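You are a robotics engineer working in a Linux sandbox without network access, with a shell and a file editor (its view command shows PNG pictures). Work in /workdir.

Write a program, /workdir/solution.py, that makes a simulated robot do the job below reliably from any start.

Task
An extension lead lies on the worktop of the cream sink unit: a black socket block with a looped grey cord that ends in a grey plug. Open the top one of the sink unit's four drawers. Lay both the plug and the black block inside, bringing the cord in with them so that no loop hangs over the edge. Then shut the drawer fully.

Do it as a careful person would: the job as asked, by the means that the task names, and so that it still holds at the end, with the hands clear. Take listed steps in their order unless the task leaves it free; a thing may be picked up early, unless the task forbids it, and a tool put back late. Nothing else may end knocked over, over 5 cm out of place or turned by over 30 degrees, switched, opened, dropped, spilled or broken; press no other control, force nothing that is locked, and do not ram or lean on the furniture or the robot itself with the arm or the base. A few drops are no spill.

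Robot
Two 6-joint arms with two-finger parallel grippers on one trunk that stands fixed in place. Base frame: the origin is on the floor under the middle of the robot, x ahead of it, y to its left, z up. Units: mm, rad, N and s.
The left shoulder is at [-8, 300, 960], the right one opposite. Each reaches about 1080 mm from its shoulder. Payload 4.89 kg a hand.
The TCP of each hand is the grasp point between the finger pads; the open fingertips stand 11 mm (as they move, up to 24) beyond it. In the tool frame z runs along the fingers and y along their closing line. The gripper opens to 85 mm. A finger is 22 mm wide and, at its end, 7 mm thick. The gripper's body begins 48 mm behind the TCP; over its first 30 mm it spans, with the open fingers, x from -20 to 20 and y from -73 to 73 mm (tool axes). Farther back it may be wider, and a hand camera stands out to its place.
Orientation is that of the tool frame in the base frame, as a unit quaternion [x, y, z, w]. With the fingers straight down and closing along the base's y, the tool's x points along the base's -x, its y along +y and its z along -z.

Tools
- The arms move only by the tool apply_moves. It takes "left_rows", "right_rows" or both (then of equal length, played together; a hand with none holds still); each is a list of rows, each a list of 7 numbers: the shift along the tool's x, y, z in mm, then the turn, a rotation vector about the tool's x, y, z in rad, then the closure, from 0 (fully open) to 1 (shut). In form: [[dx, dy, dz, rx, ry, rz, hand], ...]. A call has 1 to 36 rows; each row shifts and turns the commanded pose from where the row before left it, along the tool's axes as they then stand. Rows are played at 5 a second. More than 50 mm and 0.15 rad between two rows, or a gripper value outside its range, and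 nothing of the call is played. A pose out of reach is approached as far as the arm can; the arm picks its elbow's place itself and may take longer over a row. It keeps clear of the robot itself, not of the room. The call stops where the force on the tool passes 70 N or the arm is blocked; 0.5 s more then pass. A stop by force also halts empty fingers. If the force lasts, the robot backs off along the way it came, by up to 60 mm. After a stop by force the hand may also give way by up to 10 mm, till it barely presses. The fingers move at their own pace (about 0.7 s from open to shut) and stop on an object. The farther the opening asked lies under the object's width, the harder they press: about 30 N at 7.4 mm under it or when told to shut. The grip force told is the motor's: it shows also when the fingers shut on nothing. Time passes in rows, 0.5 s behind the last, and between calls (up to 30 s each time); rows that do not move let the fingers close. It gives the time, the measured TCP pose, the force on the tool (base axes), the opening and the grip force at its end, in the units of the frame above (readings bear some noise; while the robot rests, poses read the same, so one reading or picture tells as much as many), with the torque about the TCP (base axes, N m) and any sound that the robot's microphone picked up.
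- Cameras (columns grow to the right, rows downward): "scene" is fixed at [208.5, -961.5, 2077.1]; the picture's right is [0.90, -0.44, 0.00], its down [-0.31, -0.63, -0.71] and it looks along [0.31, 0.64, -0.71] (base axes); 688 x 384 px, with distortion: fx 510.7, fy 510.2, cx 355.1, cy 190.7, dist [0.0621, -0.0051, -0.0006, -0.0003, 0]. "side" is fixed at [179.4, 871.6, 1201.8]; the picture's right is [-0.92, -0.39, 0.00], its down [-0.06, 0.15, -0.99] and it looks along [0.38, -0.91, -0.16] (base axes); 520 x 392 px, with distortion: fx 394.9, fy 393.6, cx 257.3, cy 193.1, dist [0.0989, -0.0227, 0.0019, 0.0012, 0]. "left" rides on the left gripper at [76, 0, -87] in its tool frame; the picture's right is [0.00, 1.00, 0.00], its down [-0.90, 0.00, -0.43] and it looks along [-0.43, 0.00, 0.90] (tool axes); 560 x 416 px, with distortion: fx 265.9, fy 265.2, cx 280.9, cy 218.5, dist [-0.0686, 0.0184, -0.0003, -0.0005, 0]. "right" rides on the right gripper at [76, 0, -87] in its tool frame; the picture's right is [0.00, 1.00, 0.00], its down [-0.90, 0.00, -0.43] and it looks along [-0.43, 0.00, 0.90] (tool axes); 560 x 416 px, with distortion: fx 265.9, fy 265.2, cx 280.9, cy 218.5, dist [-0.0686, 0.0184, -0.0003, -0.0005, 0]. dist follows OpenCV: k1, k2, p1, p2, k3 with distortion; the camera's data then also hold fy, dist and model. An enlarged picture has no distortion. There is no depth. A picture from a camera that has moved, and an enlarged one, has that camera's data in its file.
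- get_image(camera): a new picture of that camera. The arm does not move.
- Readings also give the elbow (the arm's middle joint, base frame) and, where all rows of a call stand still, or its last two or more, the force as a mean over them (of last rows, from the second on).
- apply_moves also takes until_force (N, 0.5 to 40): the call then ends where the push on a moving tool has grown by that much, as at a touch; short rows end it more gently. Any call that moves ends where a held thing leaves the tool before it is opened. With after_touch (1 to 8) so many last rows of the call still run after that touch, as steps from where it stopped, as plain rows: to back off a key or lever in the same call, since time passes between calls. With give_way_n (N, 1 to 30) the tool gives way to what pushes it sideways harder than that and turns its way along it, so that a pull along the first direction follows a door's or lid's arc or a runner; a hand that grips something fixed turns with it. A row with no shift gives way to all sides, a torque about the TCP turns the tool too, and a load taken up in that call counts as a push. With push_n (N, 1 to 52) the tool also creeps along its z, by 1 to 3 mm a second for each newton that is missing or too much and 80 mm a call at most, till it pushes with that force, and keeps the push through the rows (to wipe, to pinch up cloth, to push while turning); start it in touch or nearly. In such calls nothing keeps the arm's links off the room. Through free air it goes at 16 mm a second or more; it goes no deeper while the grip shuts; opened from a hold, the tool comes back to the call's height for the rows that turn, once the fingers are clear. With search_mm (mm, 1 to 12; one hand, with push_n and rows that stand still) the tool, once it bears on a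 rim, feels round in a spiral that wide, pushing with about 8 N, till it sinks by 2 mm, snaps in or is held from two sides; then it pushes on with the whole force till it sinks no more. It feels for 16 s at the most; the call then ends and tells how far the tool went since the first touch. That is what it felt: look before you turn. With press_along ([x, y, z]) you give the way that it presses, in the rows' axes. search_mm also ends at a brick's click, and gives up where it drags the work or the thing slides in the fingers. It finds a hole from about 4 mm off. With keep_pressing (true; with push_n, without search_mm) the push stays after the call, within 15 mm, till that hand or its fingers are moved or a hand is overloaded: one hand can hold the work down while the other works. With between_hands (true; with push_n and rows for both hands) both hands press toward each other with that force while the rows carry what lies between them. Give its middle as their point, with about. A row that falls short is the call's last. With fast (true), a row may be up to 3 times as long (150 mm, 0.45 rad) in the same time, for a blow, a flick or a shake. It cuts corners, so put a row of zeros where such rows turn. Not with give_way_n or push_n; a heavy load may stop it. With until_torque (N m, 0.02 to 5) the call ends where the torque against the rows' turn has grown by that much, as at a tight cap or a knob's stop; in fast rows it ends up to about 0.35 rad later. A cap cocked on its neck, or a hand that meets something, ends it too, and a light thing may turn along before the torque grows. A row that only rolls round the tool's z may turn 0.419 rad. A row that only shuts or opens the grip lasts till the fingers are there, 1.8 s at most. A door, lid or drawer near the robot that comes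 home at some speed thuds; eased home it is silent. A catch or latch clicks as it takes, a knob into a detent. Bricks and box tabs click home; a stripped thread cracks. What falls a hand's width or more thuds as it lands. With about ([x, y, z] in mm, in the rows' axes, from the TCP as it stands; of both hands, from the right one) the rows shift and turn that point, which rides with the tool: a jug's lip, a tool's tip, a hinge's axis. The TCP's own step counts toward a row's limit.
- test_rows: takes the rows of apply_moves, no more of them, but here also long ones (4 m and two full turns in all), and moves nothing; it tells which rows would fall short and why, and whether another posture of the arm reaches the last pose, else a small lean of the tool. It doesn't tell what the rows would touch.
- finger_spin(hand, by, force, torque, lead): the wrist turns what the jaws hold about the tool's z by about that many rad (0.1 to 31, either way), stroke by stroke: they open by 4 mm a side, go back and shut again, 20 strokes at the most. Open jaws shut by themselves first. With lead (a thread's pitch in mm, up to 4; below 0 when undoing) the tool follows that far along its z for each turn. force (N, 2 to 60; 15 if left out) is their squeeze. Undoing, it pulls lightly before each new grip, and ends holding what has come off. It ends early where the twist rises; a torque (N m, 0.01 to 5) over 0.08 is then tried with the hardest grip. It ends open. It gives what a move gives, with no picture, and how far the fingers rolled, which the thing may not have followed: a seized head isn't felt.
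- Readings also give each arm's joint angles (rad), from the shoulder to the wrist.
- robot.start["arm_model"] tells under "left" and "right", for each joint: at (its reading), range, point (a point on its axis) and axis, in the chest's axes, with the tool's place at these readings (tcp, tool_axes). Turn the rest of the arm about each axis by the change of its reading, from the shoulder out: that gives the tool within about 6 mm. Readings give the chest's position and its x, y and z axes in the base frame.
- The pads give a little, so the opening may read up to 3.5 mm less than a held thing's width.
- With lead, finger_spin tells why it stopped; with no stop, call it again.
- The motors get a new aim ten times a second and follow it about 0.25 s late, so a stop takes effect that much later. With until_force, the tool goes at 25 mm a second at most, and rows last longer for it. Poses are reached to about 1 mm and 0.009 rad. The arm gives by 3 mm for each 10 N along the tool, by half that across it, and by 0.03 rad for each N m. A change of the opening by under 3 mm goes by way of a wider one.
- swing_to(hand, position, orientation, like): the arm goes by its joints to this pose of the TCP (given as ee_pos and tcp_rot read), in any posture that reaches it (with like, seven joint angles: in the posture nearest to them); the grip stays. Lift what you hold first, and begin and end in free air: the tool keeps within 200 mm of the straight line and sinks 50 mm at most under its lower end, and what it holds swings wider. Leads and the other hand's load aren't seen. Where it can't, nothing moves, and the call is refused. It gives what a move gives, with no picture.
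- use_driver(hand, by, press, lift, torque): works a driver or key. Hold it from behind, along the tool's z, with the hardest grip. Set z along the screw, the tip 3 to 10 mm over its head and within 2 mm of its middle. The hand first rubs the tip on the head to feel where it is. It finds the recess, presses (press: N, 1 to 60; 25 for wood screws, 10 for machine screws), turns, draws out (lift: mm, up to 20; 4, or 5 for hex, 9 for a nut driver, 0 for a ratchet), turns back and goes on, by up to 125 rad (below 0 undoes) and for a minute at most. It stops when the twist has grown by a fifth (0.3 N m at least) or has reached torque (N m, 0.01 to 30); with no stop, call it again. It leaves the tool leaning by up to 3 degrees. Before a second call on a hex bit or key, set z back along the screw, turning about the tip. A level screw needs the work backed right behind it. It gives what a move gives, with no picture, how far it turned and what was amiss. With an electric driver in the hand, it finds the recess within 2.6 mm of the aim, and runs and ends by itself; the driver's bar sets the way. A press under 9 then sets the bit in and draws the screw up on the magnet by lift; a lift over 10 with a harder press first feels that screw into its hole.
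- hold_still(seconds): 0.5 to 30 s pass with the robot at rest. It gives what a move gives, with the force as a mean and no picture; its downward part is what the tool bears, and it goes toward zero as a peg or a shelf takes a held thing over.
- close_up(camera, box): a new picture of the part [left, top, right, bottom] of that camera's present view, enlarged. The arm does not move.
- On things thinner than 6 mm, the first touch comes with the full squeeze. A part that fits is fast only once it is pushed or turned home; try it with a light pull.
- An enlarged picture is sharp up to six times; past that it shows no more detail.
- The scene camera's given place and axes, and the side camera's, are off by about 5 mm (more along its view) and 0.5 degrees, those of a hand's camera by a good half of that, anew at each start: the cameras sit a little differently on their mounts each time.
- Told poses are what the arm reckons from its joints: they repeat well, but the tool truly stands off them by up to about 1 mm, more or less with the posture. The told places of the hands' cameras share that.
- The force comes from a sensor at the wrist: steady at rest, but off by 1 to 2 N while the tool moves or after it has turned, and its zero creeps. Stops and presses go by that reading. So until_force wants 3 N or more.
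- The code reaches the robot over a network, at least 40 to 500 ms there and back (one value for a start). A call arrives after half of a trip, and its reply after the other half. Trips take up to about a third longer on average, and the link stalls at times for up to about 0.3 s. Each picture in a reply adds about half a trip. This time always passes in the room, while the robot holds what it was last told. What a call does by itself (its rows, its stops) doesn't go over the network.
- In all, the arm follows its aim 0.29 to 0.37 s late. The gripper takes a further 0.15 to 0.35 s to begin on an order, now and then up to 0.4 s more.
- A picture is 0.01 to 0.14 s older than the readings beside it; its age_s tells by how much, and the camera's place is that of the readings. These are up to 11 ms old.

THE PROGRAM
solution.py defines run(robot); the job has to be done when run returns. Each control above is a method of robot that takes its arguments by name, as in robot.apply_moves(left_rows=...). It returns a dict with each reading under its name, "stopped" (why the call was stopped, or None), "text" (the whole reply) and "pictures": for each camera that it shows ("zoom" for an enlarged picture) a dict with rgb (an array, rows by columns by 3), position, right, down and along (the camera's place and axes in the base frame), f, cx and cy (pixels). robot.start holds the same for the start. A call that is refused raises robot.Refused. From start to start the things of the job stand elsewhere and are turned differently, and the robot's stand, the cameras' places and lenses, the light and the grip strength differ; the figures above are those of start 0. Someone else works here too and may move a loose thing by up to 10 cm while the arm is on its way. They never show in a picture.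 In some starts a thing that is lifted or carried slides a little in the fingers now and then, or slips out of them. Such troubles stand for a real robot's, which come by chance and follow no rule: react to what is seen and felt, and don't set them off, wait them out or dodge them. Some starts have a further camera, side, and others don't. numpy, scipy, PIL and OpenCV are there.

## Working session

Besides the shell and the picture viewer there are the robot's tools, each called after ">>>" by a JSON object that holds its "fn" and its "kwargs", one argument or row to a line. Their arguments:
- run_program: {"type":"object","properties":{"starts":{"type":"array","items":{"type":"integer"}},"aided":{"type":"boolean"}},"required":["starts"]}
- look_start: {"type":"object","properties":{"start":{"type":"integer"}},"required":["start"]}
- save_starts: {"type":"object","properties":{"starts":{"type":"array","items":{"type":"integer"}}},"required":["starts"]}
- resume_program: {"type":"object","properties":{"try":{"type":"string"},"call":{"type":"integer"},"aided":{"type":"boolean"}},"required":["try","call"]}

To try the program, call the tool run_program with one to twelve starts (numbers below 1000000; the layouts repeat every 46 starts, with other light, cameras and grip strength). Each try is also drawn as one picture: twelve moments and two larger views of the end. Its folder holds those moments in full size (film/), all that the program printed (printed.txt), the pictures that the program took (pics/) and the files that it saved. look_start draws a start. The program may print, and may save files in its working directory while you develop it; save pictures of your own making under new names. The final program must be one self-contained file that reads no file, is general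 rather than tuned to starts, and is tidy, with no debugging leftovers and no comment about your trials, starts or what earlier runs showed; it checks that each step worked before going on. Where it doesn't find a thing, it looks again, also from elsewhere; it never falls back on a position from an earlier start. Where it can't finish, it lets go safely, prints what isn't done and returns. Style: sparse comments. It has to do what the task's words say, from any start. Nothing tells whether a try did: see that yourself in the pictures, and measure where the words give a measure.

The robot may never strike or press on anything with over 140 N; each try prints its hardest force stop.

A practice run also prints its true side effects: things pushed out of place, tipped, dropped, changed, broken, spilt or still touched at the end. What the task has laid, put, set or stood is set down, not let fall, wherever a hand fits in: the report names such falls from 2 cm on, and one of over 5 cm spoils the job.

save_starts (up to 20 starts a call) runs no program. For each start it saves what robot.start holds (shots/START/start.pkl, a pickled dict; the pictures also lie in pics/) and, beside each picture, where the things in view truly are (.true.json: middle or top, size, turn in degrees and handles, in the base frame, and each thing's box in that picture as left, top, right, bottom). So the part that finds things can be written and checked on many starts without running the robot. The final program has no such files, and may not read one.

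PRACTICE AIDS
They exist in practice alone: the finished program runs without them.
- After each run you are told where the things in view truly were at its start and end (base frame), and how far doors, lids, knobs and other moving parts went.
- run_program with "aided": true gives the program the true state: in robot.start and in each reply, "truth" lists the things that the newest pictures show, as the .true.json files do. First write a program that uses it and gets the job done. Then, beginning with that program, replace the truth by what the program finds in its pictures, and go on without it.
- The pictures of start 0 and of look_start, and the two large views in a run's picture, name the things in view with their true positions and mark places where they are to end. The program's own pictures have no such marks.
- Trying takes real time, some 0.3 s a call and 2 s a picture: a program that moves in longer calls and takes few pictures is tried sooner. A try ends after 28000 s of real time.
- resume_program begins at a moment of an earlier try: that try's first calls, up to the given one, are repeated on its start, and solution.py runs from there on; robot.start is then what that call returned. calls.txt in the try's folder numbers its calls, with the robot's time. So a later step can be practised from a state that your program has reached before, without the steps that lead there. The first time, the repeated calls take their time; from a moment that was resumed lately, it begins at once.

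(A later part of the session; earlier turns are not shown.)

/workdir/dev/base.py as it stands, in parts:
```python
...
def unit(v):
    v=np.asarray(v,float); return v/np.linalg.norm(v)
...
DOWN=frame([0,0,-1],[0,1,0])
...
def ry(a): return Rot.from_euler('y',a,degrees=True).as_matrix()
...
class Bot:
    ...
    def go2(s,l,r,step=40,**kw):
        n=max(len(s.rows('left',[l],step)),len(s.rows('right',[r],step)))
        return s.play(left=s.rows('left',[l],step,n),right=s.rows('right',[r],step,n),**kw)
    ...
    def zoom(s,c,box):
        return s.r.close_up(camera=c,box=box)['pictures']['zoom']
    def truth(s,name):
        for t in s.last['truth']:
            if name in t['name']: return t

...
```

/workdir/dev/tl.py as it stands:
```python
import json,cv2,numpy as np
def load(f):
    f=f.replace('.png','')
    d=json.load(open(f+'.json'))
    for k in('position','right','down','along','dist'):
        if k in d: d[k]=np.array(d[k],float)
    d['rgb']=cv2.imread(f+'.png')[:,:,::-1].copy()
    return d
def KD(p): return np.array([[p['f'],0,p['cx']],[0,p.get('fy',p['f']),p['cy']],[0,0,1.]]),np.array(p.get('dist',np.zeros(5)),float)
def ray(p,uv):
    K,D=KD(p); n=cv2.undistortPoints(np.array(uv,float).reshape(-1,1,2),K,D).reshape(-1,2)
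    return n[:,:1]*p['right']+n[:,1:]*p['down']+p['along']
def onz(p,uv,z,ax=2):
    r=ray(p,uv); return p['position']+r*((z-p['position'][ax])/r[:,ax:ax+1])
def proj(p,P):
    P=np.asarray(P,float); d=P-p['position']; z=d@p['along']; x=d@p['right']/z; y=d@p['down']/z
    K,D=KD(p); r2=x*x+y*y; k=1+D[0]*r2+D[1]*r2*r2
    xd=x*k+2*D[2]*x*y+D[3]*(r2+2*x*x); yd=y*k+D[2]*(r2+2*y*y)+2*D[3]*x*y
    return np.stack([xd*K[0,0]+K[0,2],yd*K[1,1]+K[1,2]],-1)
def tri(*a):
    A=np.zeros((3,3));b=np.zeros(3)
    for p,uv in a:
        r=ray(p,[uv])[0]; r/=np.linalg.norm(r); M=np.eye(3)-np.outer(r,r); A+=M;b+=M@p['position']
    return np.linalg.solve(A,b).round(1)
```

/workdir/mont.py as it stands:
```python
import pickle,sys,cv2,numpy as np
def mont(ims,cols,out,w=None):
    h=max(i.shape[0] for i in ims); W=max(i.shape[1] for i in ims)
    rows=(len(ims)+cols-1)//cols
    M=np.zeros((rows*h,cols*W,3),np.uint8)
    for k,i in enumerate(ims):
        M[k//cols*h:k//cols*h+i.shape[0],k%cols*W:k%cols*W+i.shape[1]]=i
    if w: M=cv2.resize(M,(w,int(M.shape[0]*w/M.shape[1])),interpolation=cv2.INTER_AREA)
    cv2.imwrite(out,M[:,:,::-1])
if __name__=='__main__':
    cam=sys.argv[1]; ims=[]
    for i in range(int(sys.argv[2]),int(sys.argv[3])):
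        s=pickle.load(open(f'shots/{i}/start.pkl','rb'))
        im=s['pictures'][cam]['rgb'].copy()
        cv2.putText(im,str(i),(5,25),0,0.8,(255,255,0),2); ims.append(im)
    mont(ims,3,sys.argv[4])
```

View /workdir/v/m.png

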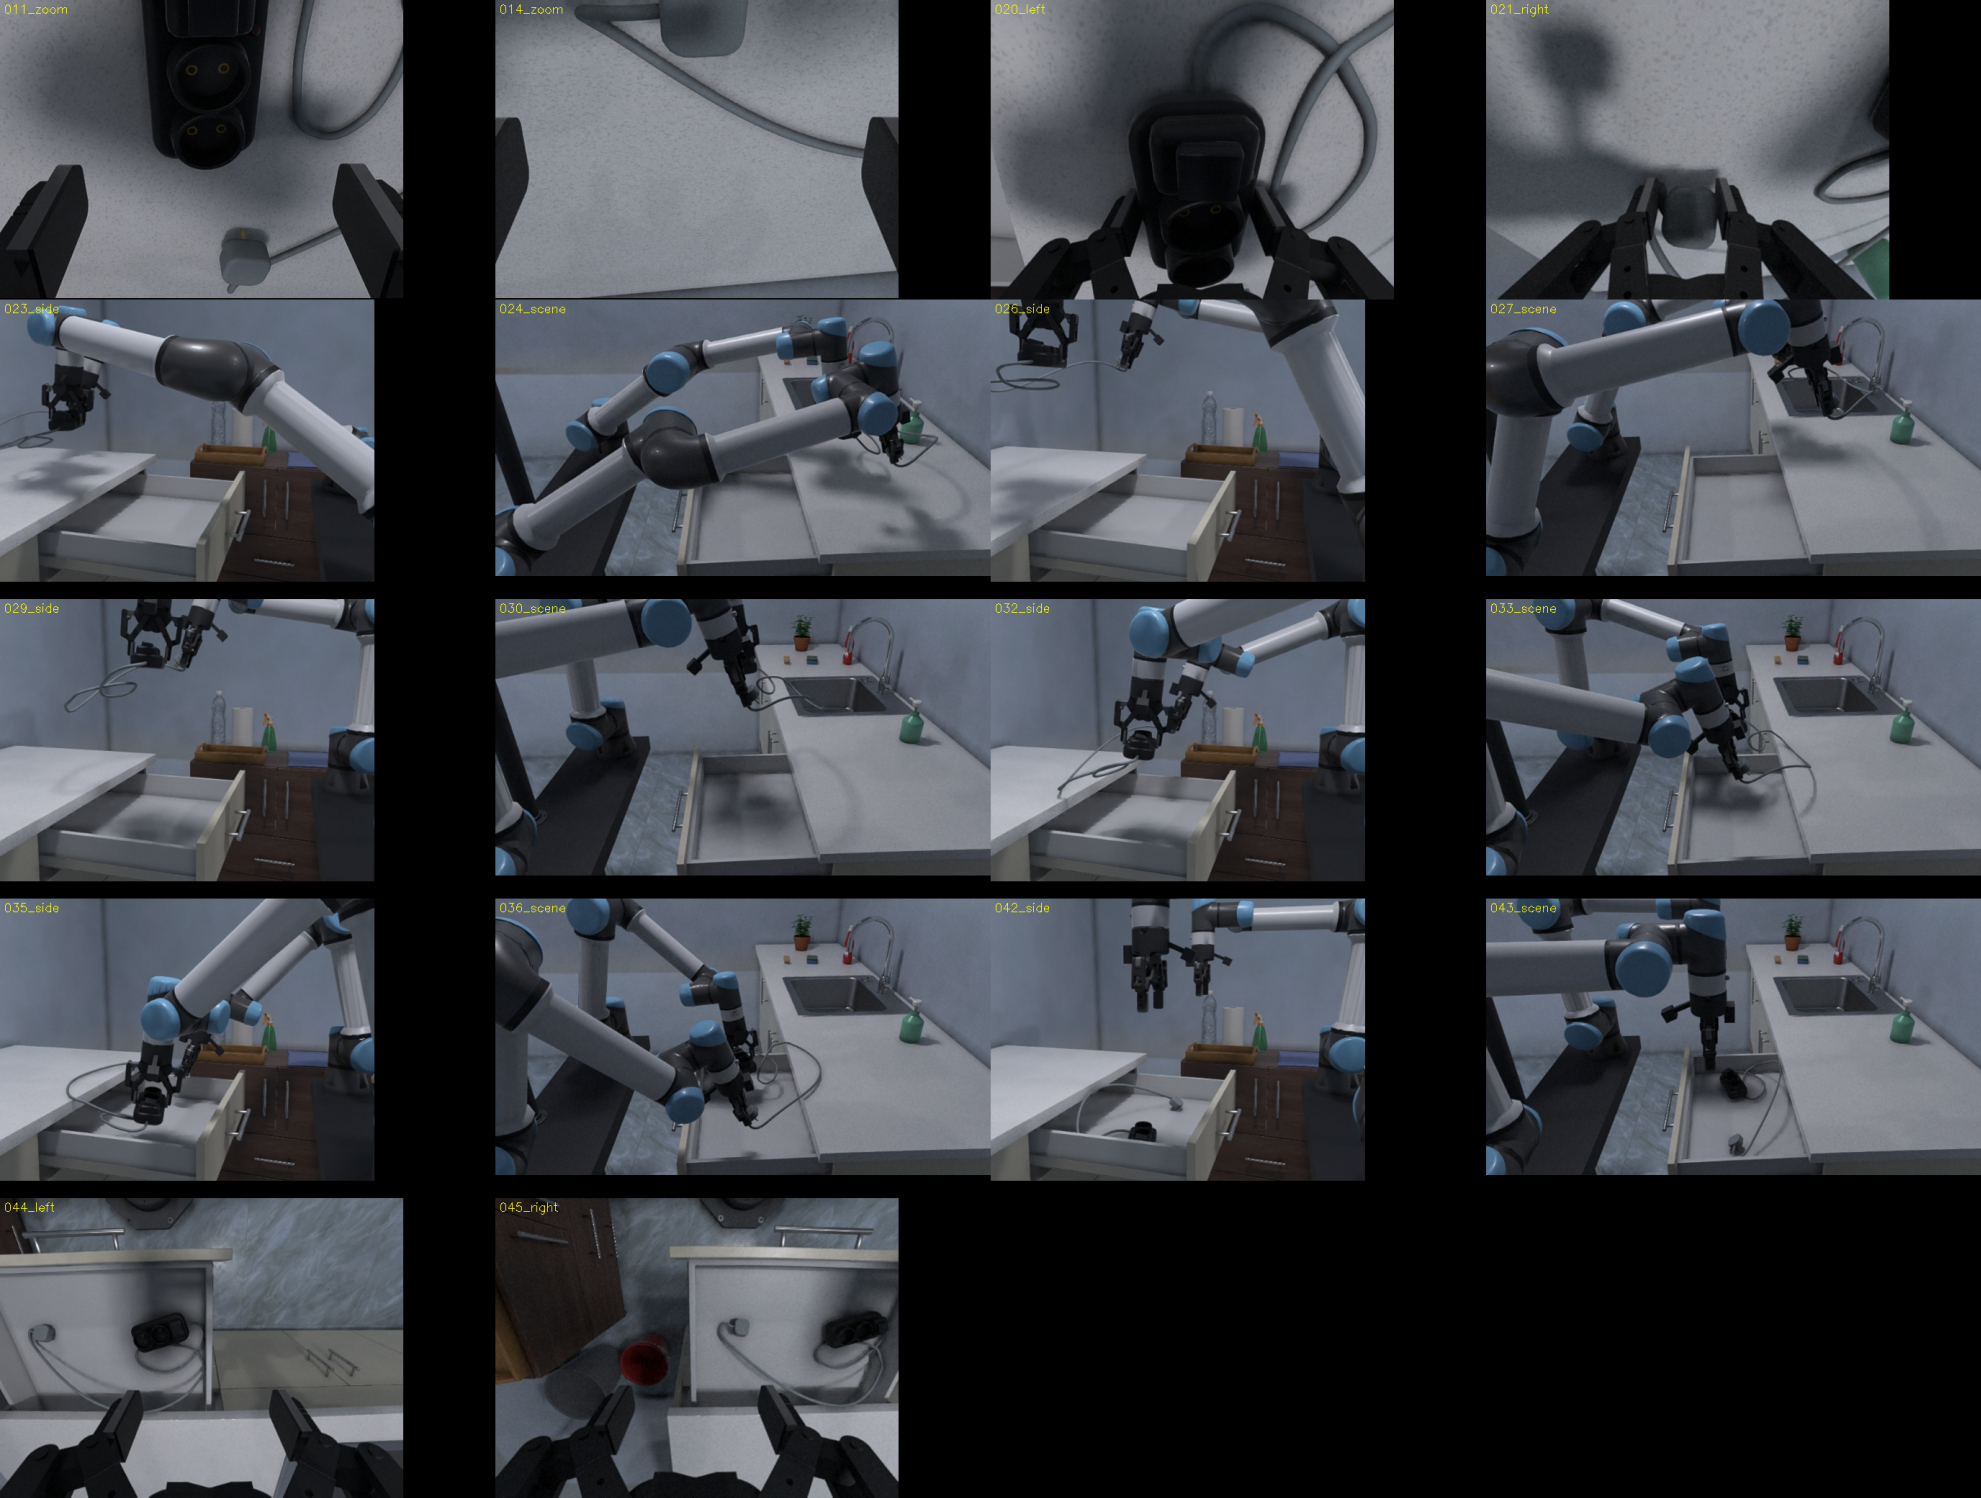

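```bash
cd /workdir/dev; which gcc g++ cc clang tcc; cat > kin.py <<'E'
SIDE={'left':-1.0,'right':1.0}
def ik(h,p,R):
    m=np.array([1,SIDE[h],1.]); z=R[:,2]*m; x=R[:,0]*m
    S=np.array([60,-420,960.]); W=np.asarray(p)*m-242*z-S
    rho=np.hypot(W[0],W[1])
    if rho<150: return None
    q0=np.arctan2(W[1],W[0])-np.arcsin(134/rho)
    r=np.array([np.cos(q0),np.sin(q0),0]); n=np.array([-r[1],r[0],0])
    a=np.cross(z,n); s5=np.linalg.norm(a); a=a/max(s5,1e-9)
    P=W-100*a; u,v=P@r,P[2]; d=np.hypot(u,v)
    c=(d*d-425**2-392**2)/(2*425*392)
    if abs(c)>1: return None
    q3=np.arccos(c); q1=np.arctan2(u,v)-np.arctan2(392*np.sin(q3),425+392*c)
    phi=np.arctan2(a@r,a[2]); q4=q1+q3+np.pi/2-phi
    q5=np.arctan2(s5,z@n); q6=np.arctan2(np.cross(-a,x)@z,-a@x)
    return np.array([q0,q1,q3,q4,q5,q6]),d
E
python3 - <<'E'
exec(open('base.py').read()); exec(open('kin.py').read())
np.set_printoptions(precision=3,suppress=True)
print(ik('left',[378.9, 84.2, 1230.2],DOWN),[0.518, -0.091, 0.0, 1.433, 1.342, 1.571, 0.518])
print(ik('right',[280.4, -139.1, 807.0],Rot.from_quat([0.666, 0.664, 0.239, 0.241]).as_matrix()),[0.859, 0.48, 0.0, 2.733, 3.705, 2.077, 2.302])
print(ik('left',[600.0, 199.2, 1300.6],Rot.from_quat([0.002, 0.996, -0.004, 0.086]).as_matrix()),[0.166, 0.15, 0.0, 1.051, 1.372, 1.592, 0.161])
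import json,glob
for i in range(46):
    T={}
    for f in glob.glob(f'../shots/{i}/pics/*.true.json'):
        for t in json.load(open(f))['things']: T[t['name']]=t
    b=np.array(T['extension block']['centre']);p=np.array(T['extension plug']['centre'])
    d=lambda x,s:int(np.hypot(x[0]-60,x[1]-420*s))
    print(i,'block L/R',d(b,1),d(b,-1),'plug L/R',d(p,1),d(p,-1),'sep',int(np.linalg.norm(b-p)),end=' | ' if i%2==0 else '\n')
E
```

```text
(array([ 0.518, -0.091,  1.433,  1.342,  1.571,  0.518]), np.float64(616.5990642510624)) [0.518, -0.091, 0.0, 1.433, 1.342, 1.571, 0.518]
(array([0.86 , 0.481, 2.733, 3.707, 2.079, 2.303]), np.float64(169.00561113865862)) [0.859, 0.48, 0.0, 2.733, 3.705, 2.077, 2.302]
(array([0.165, 0.15 , 1.05 , 1.372, 1.591, 0.159]), np.float64(707.078500651916)) [0.166, 0.15, 0.0, 1.051, 1.372, 1.592, 0.161]
0 block L/R 967 1059 plug L/R 995 807 sep 342 | 1 block L/R 798 965 plug L/R 967 763 sep 387
2 block L/R 733 734 plug L/R 1018 809 sep 293 | 3 block L/R 828 962 plug L/R 880 662 sep 376
4 block L/R 815 987 plug L/R 1083 1001 sep 332 | 5 block L/R 1026 1078 plug L/R 1189 1050 sep 258
6 block L/R 1031 1201 plug L/R 1106 870 sep 527 | 7 block L/R 851 1053 plug L/R 979 632 sep 597
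8 block L/R 842 963 plug L/R 1041 893 sep 308 | 9 block L/R 902 935 plug L/R 837 751 sep 187
10 block L/R 932 1268 plug L/R 905 716 sep 673 | 11 block L/R 682 812 plug L/R 988 940 sep 307
12 block L/R 695 957 plug L/R 935 667 sep 514 | 13 block L/R 787 905 plug L/R 1130 1043 sep 355
14 block L/R 897 983 plug L/R 1186 998 sep 370 | 15 block L/R 746 857 plug L/R 1019 881 sep 309
16 block L/R 931 1122 plug L/R 1032 1015 sep 254 | 17 block L/R 626 970 plug L/R 1040 893 sep 550
18 block L/R 911 983 plug L/R 1087 958 sep 250 | 19 block L/R 980 1236 plug L/R 1225 1038 sep 591
20 block L/R 992 1007 plug L/R 1277 1003 sep 401 | 21 block L/R 791 974 plug L/R 1007 772 sep 441
22 block L/R 920 1059 plug L/R 904 810 sep 295 | 23 block L/R 915 719 plug L/R 1244 902 sep 330
24 block L/R 805 1075 plug L/R 881 971 sep 203 | 25 block L/R 874 924 plug L/R 1033 930 sep 193
26 block L/R 797 1064 plug L/R 1103 1033 sep 430 | 27 block L/R 766 829 plug L/R 1049 839 sep 328
28 block L/R 903 980 plug L/R 887 737 sep 278 | 29 block L/R 853 1011 plug L/R 867 817 sep 243
30 block L/R 839 1131 plug L/R 1064 905 sep 530 | 31 block L/R 863 1000 plug L/R 1177 1014 sep 403
32 block L/R 782 1124 plug L/R 1003 838 sep 569 | 33 block L/R 867 981 plug L/R 1046 810 sep 387
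34 block L/R 809 985 plug L/R 976 854 sep 322 | 35 block L/R 871 1051 plug L/R 1176 1003 sep 450
36 block L/R 977 1303 plug L/R 1157 1122 sep 521 | 37 block L/R 914 1108 plug L/R 1092 1008 sep 344
38 block L/R 745 701 plug L/R 1019 863 sep 276 | 39 block L/R 754 976 plug L/R 1035 1026 sep 319
40 block L/R 754 864 plug L/R 1102 910 sep 393 | 41 block L/R 1124 1168 plug L/R 1164 850 sep 487
42 block L/R 634 843 plug L/R 1067 919 sep 465 | 43 block L/R 899 702 plug L/R 1309 969 sep 410
44 block L/R 833 989 plug L/R 745 729 sep 263 | 45 block L/R 722 1110 plug L/R 850 623 sep 638which: no gcc in (/usr/local/sbin:/usr/local/bin:/usr/sbin:/usr/bin:/sbin:/bin)
which: no g++ in (/usr/local/sbin:/usr/local/bin:/usr/sbin:/usr/bin:/sbin:/bin)
which: no cc in (/usr/local/sbin:/usr/local/bin:/usr/sbin:/usr/bin:/sbin:/bin)
which: no clang in (/usr/local/sbin:/usr/local/bin:/usr/sbin:/usr/bin:/sbin:/bin)
which: no tcc in (/usr/local/sbin:/usr/local/bin:/usr/sbin:/usr/bin:/sbin:/bin)
```

```bash
cd /workdir/dev; cat > e2.py <<'E'
import json
def proj0(p,P):
    d=np.asarray(P)-p['position']; z=d@p['along']
    return np.array([d@p['right']/z*p['f']+p['cx'],d@p['down']/z*p['f']+p['cy']])
def run(robot):
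    b=Bot(robot)
    D=b.truth('drawer'); H=np.array(D['handles'][0])*[1,1,0]; u=-unit(D['axis']); F=np.c_[u,np.cross([0,0,1],u),[0,0,1]]
    T={t['name']:t for t in robot.start['truth']}
    def upd(o):
        for t in o.get('truth',[]): T[t['name']]=t
    def pic(h):
        o=robot.get_image(camera=h); upd(o); return o['pictures'][h]
    b.go2(([520,230,1330],ry(-8)@DOWN),([520,-230,1330],ry(-8)@DOWN))
    pic('left');pic('right')
    for (uu,z,tilt,vl,vr) in ((10,1300,12,330,-90),(190,1230,12,270,-50)):
        L=[]
        for h,v in (('left',vl),('right',vr)):
            for k in range(0,500,20):
                p=H+F@[uu-k,v,z]; R=F@ry(-tilt-k*0.12)@DOWN
                s=ik(h,p,R)
                if s and s[1]<795: break
            L.append((p,R))
        b.go2(*L)
        for h,name in (('left','extension block'),('right','extension plug')):
            p=pic(h)
            if name in T:
                c=proj0(p,T[name]['centre']); w=140 if h=='left' else 100
                x=int(np.clip(c[0],w,560-w)); y=int(np.clip(c[1],w*.75,416-w*.75))
                b.zoom(h,[x-w,int(y-w*.742),x+w,int(y+w*.742)])
    json.dump(T,open('truth.json','w'))
E
cat base.py kin.py e2.py | sed "s/^            print('t'.*$/            o['stopped'] and print(o['stopped'])/" > ../solution.py
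```

```text
(no output)
```

>>> {"fn": "run_program", "kwargs": {
  "starts": [0,1,2,3,4,5,6,7,8,9,10,11],
  "aided": true
}}

```text
start 0: the program ran to its end; ended at 9 s after 13 calls; force stops 0; side effects: none; picture: runs/007_start0/film.png
truly, at the start (base frame, mm): top sink unit drawer middle [925.0, -139.0, 787.0], slid to 0.0 (shut 0.0, open 475.0); extension plug middle [837.0, -202.0, 930.0], turned -32.0 degrees; extension block middle [977.0, 110.0, 938.0], turned -1.0 degrees
truly, at the end (base frame, mm): top sink unit drawer middle [925.0, -139.0, 787.0], slid to 0.0 (shut 0.0, open 475.0); extension plug middle [837.0, -202.0, 930.0], turned -32.0 degrees; extension block middle [977.0, 110.0, 938.0], turned -1.0 degrees; extension lead middle [978.0, 80.0, 942.0]; soap pump middle [1138.0, 97.0, 1054.0], slid to -0.0 (shut 0.0, open 13.0); soap dispenser middle [1138.0, 90.0, 966.0], turned -180.0 degrees
truly, parts that move: top sink unit drawer slides from 0 (shut) to 475 (open) mm: 0 at the start, 0 to 0 on the way, 0 at the end; soap pump slides from 0 (shut) to 13 (open) mm: -0 at the start, -0 to -0 on the way, -0 at the end

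start 1: the program ran to its end; ended at 9 s after 13 calls; force stops 0; side effects: none; picture: runs/007_start1/film.png
truly, at the start (base frame, mm): top sink unit drawer middle [924.0, -139.0, 787.0], slid to 0.0 (shut 0.0, open 475.0); extension plug middle [794.0, -210.0, 930.0], turned 74.0 degrees; extension block middle [820.0, 176.0, 941.0], turned -69.0 degrees; extension block switch middle [841.0, 133.0, 963.0], turned to -10.0 degrees (shut -10.0, open 10.0); extension lead middle [832.0, 82.0, 922.0]
truly, at the end (base frame, mm): top sink unit drawer middle [924.0, -139.0, 787.0], slid to 0.0 (shut 0.0, open 475.0); extension plug middle [794.0, -210.0, 930.0], turned 74.0 degrees; extension block middle [820.0, 176.0, 941.0], turned -69.0 degrees; extension block switch middle [841.0, 133.0, 963.0], turned to -10.0 degrees (shut -10.0, open 10.0); extension lead middle [832.0, 82.0, 922.0]; soap pump middle [1138.0, 96.0, 1054.0], slid to -0.0 (shut 0.0, open 13.0); soap dispenser middle [1138.0, 90.0, 966.0], turned 180.0 degrees
truly, parts that move: top sink unit drawer slides from 0 (shut) to 475 (open) mm: 0 at the start, 0 to 0 on the way, 0 at the end; extension block switch turns from -10 (shut) to 10 (open) degrees: -10 at the start, -10 to -10 on the way, -10 at the end; soap pump slides from 0 (shut) to 13 (open) mm: -0 at the start, -0 to -0 on the way, -0 at the end

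start 2: the program ran to its end; ended at 15 s after 13 calls; force stops 0; side effects: none; picture: runs/007_start2/film.png
truly, at the start (base frame, mm): top sink unit drawer middle [875.0, -39.0, 787.0], slid to 0.0 (shut 0.0, open 475.0); extension plug middle [846.0, -227.0, 928.0], turned 35.0 degrees; extension block middle [662.0, 1.0, 942.0], turned 83.0 degrees; extension block switch middle [648.0, 49.0, 926.0], turned to -10.0 degrees (shut -10.0, open 10.0)
truly, at the end (base frame, mm): top sink unit drawer middle [875.0, -39.0, 787.0], slid to 0.0 (shut 0.0, open 475.0); extension plug middle [846.0, -227.0, 928.0], turned 35.0 degrees; extension block middle [662.0, 1.0, 942.0], turned 83.0 degrees; soap pump middle [1088.0, 196.0, 1054.0], slid to -0.0 (shut 0.0, open 13.0); extension lead middle [874.0, 16.0, 932.0]; extension block switch middle [648.0, 49.0, 926.0], turned to -10.0 degrees (shut -10.0, open 10.0); soap dispenser middle [1088.0, 190.0, 966.0], turned 180.0 degrees
truly, parts that move: top sink unit drawer slides from 0 (shut) to 475 (open) mm: 0 at the start, 0 to 0 on the way, 0 at the end; extension block switch turns from -10 (shut) to 10 (open) degrees: -10 at the start, -10 to -10 on the way, -10 at the end; soap pump slides from 0 (shut) to 13 (open) mm: -0 at the start, -0 to -0 on the way, -0 at the end

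start 3: the program ran to its end; ended at 9 s after 13 calls; force stops 0; side effects: none; picture: runs/007_start3/film.png
truly, at the start (base frame, mm): top sink unit drawer middle [825.0, -39.0, 787.0], slid to 0.0 (shut 0.0, open 475.0); extension plug middle [685.0, -200.0, 930.0], turned 148.0 degrees; extension block middle [841.0, 143.0, 933.0], turned -26.0 degrees; extension lead middle [732.0, 41.0, 928.0]; extension block switch middle [882.0, 124.0, 959.0], turned to -10.0 degrees (shut -10.0, open 10.0)
truly, at the end (base frame, mm): top sink unit drawer middle [825.0, -39.0, 787.0], slid to 0.0 (shut 0.0, open 475.0); extension plug middle [685.0, -200.0, 930.0], turned 148.0 degrees; extension block middle [841.0, 143.0, 933.0], turned -26.0 degrees; extension block switch middle [882.0, 124.0, 959.0], turned to -10.0 degrees (shut -10.0, open 10.0); soap pump middle [1038.0, 197.0, 1054.0], slid to -0.0 (shut 0.0, open 13.0); extension lead middle [732.0, 41.0, 928.0]; soap dispenser middle [1038.0, 190.0, 966.0], turned -180.0 degrees
truly, parts that move: top sink unit drawer slides from 0 (shut) to 475 (open) mm: 0 at the start, 0 to 0 on the way, 0 at the end; extension block switch turns from -10 (shut) to 10 (open) degrees: -10 at the start, -10 to -10 on the way, -10 at the end; soap pump slides from 0 (shut) to 13 (open) mm: -0 at the start, -0 to -0 on the way, -0 at the end

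start 4: the program ran to its end; ended at 8 s after 13 calls; force stops 0; side effects: none; picture: runs/007_start4/film.png
truly, at the start (base frame, mm): top sink unit drawer middle [964.0, 273.0, 787.0], slid to 0.0 (shut 0.0, open 475.0); extension plug middle [1010.0, -102.0, 928.0], turned 40.0 degrees; extension block middle [841.0, 184.0, 938.0], turned 123.0 degrees; extension block switch middle [815.0, 220.0, 967.0], turned to -10.0 degrees (shut -10.0, open 10.0); extension lead middle [859.0, 202.0, 931.0]
truly, at the end (base frame, mm): top sink unit drawer middle [964.0, 273.0, 787.0], slid to 0.0 (shut 0.0, open 475.0); extension plug middle [1010.0, -102.0, 928.0], turned 40.0 degrees; extension block middle [841.0, 184.0, 938.0], turned 123.0 degrees; extension block switch middle [815.0, 220.0, 967.0], turned to -10.0 degrees (shut -10.0, open 10.0); soap pump middle [948.0, 591.0, 1054.0], slid to -0.0 (shut 0.0, open 13.0); extension lead middle [859.0, 202.0, 931.0]; soap dispenser middle [953.0, 586.0, 966.0], turned -135.0 degrees
truly, parts that move: top sink unit drawer slides from 0 (shut) to 475 (open) mm: 0 at the start, 0 to 0 on the way, 0 at the end; extension block switch turns from -10 (shut) to 10 (open) degrees: -10 at the start, -10 to -10 on the way, -10 at the end; soap pump slides from 0 (shut) to 13 (open) mm: -0 at the start, -0 to -0 on the way, -0 at the end

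start 5: the program ran to its end; ended at 8 s after 13 calls; force stops 0; side effects: none; picture: runs/007_start5/film.png
truly, at the start (base frame, mm): top sink unit drawer middle [925.0, -39.0, 787.0], slid to 0.0 (shut 0.0, open 475.0); extension plug middle [1084.0, -185.0, 940.0], turned -3.0 degrees; extension block middle [1023.0, 66.0, 941.0], turned 62.0 degrees
truly, at the end (base frame, mm): top sink unit drawer middle [925.0, -39.0, 787.0], slid to 0.0 (shut 0.0, open 475.0); extension plug middle [1084.0, -185.0, 940.0], turned -3.0 degrees; extension block middle [1023.0, 66.0, 941.0], turned 62.0 degrees; soap pump middle [1138.0, 196.0, 1054.0], slid to -0.0 (shut 0.0, open 13.0); extension lead middle [1042.0, 43.0, 941.0]; soap dispenser middle [1138.0, 190.0, 966.0], turned 180.0 degrees
truly, parts that move: top sink unit drawer slides from 0 (shut) to 475 (open) mm: 0 at the start, 0 to 0 on the way, 0 at the end; soap pump slides from 0 (shut) to 13 (open) mm: -0 at the start, -0 to -0 on the way, -0 at the end

start 6: the program ran to its end; ended at 10 s after 13 calls; force stops 0; side effects: none; picture: runs/007_start6/film.png
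truly, at the start (base frame, mm): top sink unit drawer middle [1024.0, -139.0, 787.0], slid to 0.0 (shut 0.0, open 475.0); extension plug middle [919.0, -277.0, 931.0], turned 167.0 degrees; extension block middle [1073.0, 227.0, 933.0], turned 92.0 degrees
truly, at the end (base frame, mm): top sink unit drawer middle [1024.0, -139.0, 787.0], slid to 0.0 (shut 0.0, open 475.0); extension plug middle [919.0, -277.0, 931.0], turned 167.0 degrees; extension block middle [1073.0, 227.0, 933.0], turned 92.0 degrees; extension lead middle [995.0, 88.0, 918.0]; extension block switch middle [1071.0, 273.0, 959.0], turned to -10.0 degrees (shut -10.0, open 10.0); soap pump middle [1238.0, 96.0, 1054.0], slid to -0.0 (shut 0.0, open 13.0)
truly, parts that move: top sink unit drawer slides from 0 (shut) to 475 (open) mm: 0 at the start, 0 to 0 on the way, 0 at the end; extension block switch turns from -10 (shut) to 10 (open) degrees: -10 at the start, -10 to -10 on the way, -10 at the end; soap pump slides from 0 (shut) to 13 (open) mm: -0 at the start, -0 to -0 on the way, -0 at the end

start 7: the program ran to its end; ended at 9 s after 13 calls; force stops 0; side effects: none; picture: runs/007_start7/film.png
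truly, at the start (base frame, mm): top sink unit drawer middle [825.0, -39.0, 787.0], slid to 0.0 (shut 0.0, open 475.0); extension plug middle [686.0, -333.0, 931.0], turned -14.0 degrees; extension block middle [890.0, 229.0, 933.0], turned 98.0 degrees; extension block switch middle [883.0, 274.0, 959.0], turned to -10.0 degrees (shut -10.0, open 10.0); extension lead middle [854.0, 27.0, 919.0]
truly, at the end (base frame, mm): top sink unit drawer middle [825.0, -39.0, 787.0], slid to 0.0 (shut 0.0, open 475.0); extension plug middle [686.0, -333.0, 931.0], turned -14.0 degrees; extension block middle [890.0, 229.0, 933.0], turned 98.0 degrees; extension block switch middle [883.0, 274.0, 959.0], turned to -10.0 degrees (shut -10.0, open 10.0); soap pump middle [1038.0, 196.0, 1054.0], slid to -0.0 (shut 0.0, open 13.0); extension lead middle [854.0, 27.0, 919.0]; soap dispenser middle [1038.0, 190.0, 966.0], turned 180.0 degrees
truly, parts that move: top sink unit drawer slides from 0 (shut) to 475 (open) mm: 0 at the start, 0 to 0 on the way, 0 at the end; extension block switch turns from -10 (shut) to 10 (open) degrees: -10 at the start, -10 to -10 on the way, -10 at the end; soap pump slides from 0 (shut) to 13 (open) mm: -0 at the start, -0 to -0 on the way, -0 at the end

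start 8: the program ran to its end; ended at 9 s after 13 calls; force stops 0; side effects: none; picture: runs/007_start8/film.png
truly, at the start (base frame, mm): top sink unit drawer middle [825.0, 11.0, 787.0], slid to 0.0 (shut 0.0, open 475.0); extension plug middle [918.0, -171.0, 931.0], turned -32.0 degrees; extension block middle [851.0, 130.0, 942.0], turned 76.0 degrees
truly, at the end (base frame, mm): top sink unit drawer middle [825.0, 11.0, 787.0], slid to 0.0 (shut 0.0, open 475.0); extension plug middle [918.0, -171.0, 931.0], turned -32.0 degrees; extension block middle [851.0, 130.0, 942.0], turned 76.0 degrees; soap pump middle [1039.0, 246.0, 1054.0], slid to -0.0 (shut 0.0, open 13.0); extension block switch middle [844.0, 179.0, 925.0], turned to -10.0 degrees (shut -10.0, open 10.0); soap dispenser middle [1039.0, 239.0, 966.0], turned -179.0 degrees; extension lead middle [1003.0, 66.0, 940.0]
truly, parts that move: top sink unit drawer slides from 0 (shut) to 475 (open) mm: 0 at the start, 0 to 0 on the way, 0 at the end; soap pump slides from 0 (shut) to 13 (open) mm: -0 at the start, -0 to -0 on the way, -0 at the end; extension block switch turns from -10 (shut) to 10 (open) degrees: -10 at the start, -10 to -10 on the way, -10 at the end

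start 9: the program ran to its end; ended at 10 s after 13 calls; force stops 0; side effects: none; picture: runs/007_start9/film.png
truly, at the start (base frame, mm): top sink unit drawer middle [825.0, -39.0, 787.0], slid to 0.0 (shut 0.0, open 475.0); extension plug middle [731.0, -81.0, 930.0], turned -15.0 degrees; extension block middle [877.0, 36.0, 937.0], turned 52.0 degrees
truly, at the end (base frame, mm): top sink unit drawer middle [825.0, -39.0, 787.0], slid to 0.0 (shut 0.0, open 475.0); extension plug middle [731.0, -81.0, 930.0], turned -15.0 degrees; extension block middle [877.0, 36.0, 937.0], turned 52.0 degrees; soap pump middle [1038.0, 197.0, 1054.0], slid to -0.0 (shut 0.0, open 13.0); extension block switch middle [903.0, 71.0, 966.0], turned to -10.0 degrees (shut -10.0, open 10.0); extension lead middle [858.0, 108.0, 918.0]; soap dispenser middle [1038.0, 190.0, 966.0], turned -180.0 degrees
truly, parts that move: top sink unit drawer slides from 0 (shut) to 475 (open) mm: 0 at the start, 0 to 0 on the way, 0 at the end; soap pump slides from 0 (shut) to 13 (open) mm: -0 at the start, -0 to -0 on the way, -0 at the end; extension block switch turns from -10 (shut) to 10 (open) degrees: -10 at the start, -10 to -10 on the way, -10 at the end

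start 10: the program ran to its end; ended at 9 s after 13 calls; force stops 0; side effects: none; picture: runs/007_start10/film.png
truly, at the start (base frame, mm): top sink unit drawer middle [925.0, 61.0, 787.0], slid to 0.0 (shut 0.0, open 475.0); extension plug middle [736.0, -182.0, 931.0], turned -20.0 degrees; extension block middle [992.0, 441.0, 944.0], turned 127.0 degrees
truly, at the end (base frame, mm): top sink unit drawer middle [925.0, 61.0, 787.0], slid to 0.0 (shut 0.0, open 475.0); extension plug middle [736.0, -182.0, 931.0], turned -20.0 degrees; extension block middle [992.0, 441.0, 944.0], turned 127.0 degrees; extension block switch middle [968.0, 475.0, 976.0], turned to -10.0 degrees (shut -10.0, open 10.0); extension lead middle [867.0, 206.0, 936.0]; soap pump middle [1138.0, 296.0, 1054.0], slid to -0.0 (shut 0.0, open 13.0); soap dispenser middle [1138.0, 290.0, 966.0], turned 180.0 degrees
truly, parts that move: top sink unit drawer slides from 0 (shut) to 475 (open) mm: 0 at the start, 0 to 0 on the way, 0 at the end; extension block switch turns from -10 (shut) to 10 (open) degrees: -10 at the start, -10 to -10 on the way, -10 at the end; soap pump slides from 0 (shut) to 13 (open) mm: -0 at the start, -0 to -0 on the way, -0 at the end

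start 11: the program ran to its end; ended at 9 s after 13 calls; force stops 0; side effects: none; picture: runs/007_start11/film.png
truly, at the start (base frame, mm): top sink unit drawer middle [825.0, 61.0, 787.0], slid to 0.0 (shut 0.0, open 475.0); extension plug middle [927.0, -55.0, 930.0], turned 91.0 degrees; extension block middle [671.0, 116.0, 933.0], turned -14.0 degrees; extension block switch middle [716.0, 106.0, 959.0], turned to -10.0 degrees (shut -10.0, open 10.0)
truly, at the end (base frame, mm): top sink unit drawer middle [825.0, 61.0, 787.0], slid to 0.0 (shut 0.0, open 475.0); extension plug middle [927.0, -55.0, 930.0], turned 91.0 degrees; extension block middle [671.0, 116.0, 933.0], turned -14.0 degrees; extension block switch middle [716.0, 106.0, 959.0], turned to -10.0 degrees (shut -10.0, open 10.0); soap pump middle [1038.0, 297.0, 1054.0], slid to -0.0 (shut 0.0, open 13.0); extension lead middle [910.0, 60.0, 917.0]; soap dispenser middle [1038.0, 290.0, 966.0], turned -180.0 degrees
truly, parts that move: top sink unit drawer slides from 0 (shut) to 475 (open) mm: 0 at the start, 0 to 0 on the way, 0 at the end; extension block switch turns from -10 (shut) to 10 (open) degrees: -10 at the start, -10 to -10 on the way, -10 at the end; soap pump slides from 0 (shut) to 13 (open) mm: -0 at the start, -0 to -0 on the way, -0 at the end
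```

```bash
ls /workdir/runs; ls /workdir/runs/*start11 /workdir/runs/*start11/pics
```

```text
004_start0
005_start0
006_start25
007_start0
007_start1
007_start10
007_start11
007_start2
007_start3
007_start4
007_start5
007_start6
007_start7
007_start8
007_start9
/workdir/runs/007_start11:
calls.txt
film
film.png
pics
printed.txt
solution.py
truth.json

/workdir/runs/007_start11/pics:
000_left.json
000_left.png
000_right.json
000_right.png
000_scene.json
000_scene.png
000_side.json
000_side.png
002_left.json
002_left.png
003_right.json
003_right.png
005_left.json
005_left.png
006_zoom.json
006_zoom.png
008_right.json
008_right.png
009_zoom.json
009_zoom.png
011_left.json
011_left.png
012_zoom.json
012_zoom.png
013_right.json
013_right.png
014_zoom.json
014_zoom.png
```

```bash
cd /workdir/dev; cat > ortho.py <<'E'
from tl import *
import glob,sys
sys.path.insert(0,'/workdir')
from mont import mont
def unitframe(T):
    D=T['top sink unit drawer']; H=np.array(D['handles'][0])*[1,1,0]; u=-np.array(D['axis']); u/=np.linalg.norm(u)
    return H,np.c_[u,np.cross([0,0,1],u),[0,0,1]]
def survey(i):
    d=sorted(glob.glob(f'/workdir/runs/0[01][0-9]_start{i}/truth.json'))[0][:-10]
    T=json.load(open(d+'truth.json'))
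    P=[(f[-9:-4].strip('_'),load(f)) for f in sorted(glob.glob(d+'pics/*.png'))]
    return T,P
def ortho(p,H,F,z,ur=(-60,640),vr=(-380,700),res=1.5):
    U,V=np.meshgrid(np.arange(ur[1],ur[0],-res),np.arange(vr[1],vr[0],-res),indexing='ij')
    P=H+np.stack([U,V,np.full_like(U,z)],-1)@F.T
    uv=proj(p,P).astype(np.float32)
    return cv2.remap(p['rgb'],uv[...,0],uv[...,1],cv2.INTER_LINEAR)
if __name__=='__main__':
    ims=[]
    for i in map(int,sys.argv[1:]):
        T,P=survey(i); H,F=unitframe(T)
        L=[p for n,p in P if n=='left'][-1]; R=[p for n,p in P if n=='right'][-1]
        a=ortho(L,H,F,914,(-30,560),(-350,640),2).astype(float); b=ortho(R,H,F,914,(-30,560),(-350,640),2).astype(float)
        a*=180/np.percentile(a,80); b*=180/np.percentile(b,80)
        a[:,290:]=b[:,290:]; a=np.clip(a,0,255).astype(np.uint8)
        cv2.putText(a,str(i),(5,25),0,0.8,(255,255,0),2); ims.append(a)
    mont(ims,4,'/workdir/v/m.png')
E
python3 ortho.py 0 1 2 3 4 5 6 7 8 9 10 11
```

```text
(no output)
```

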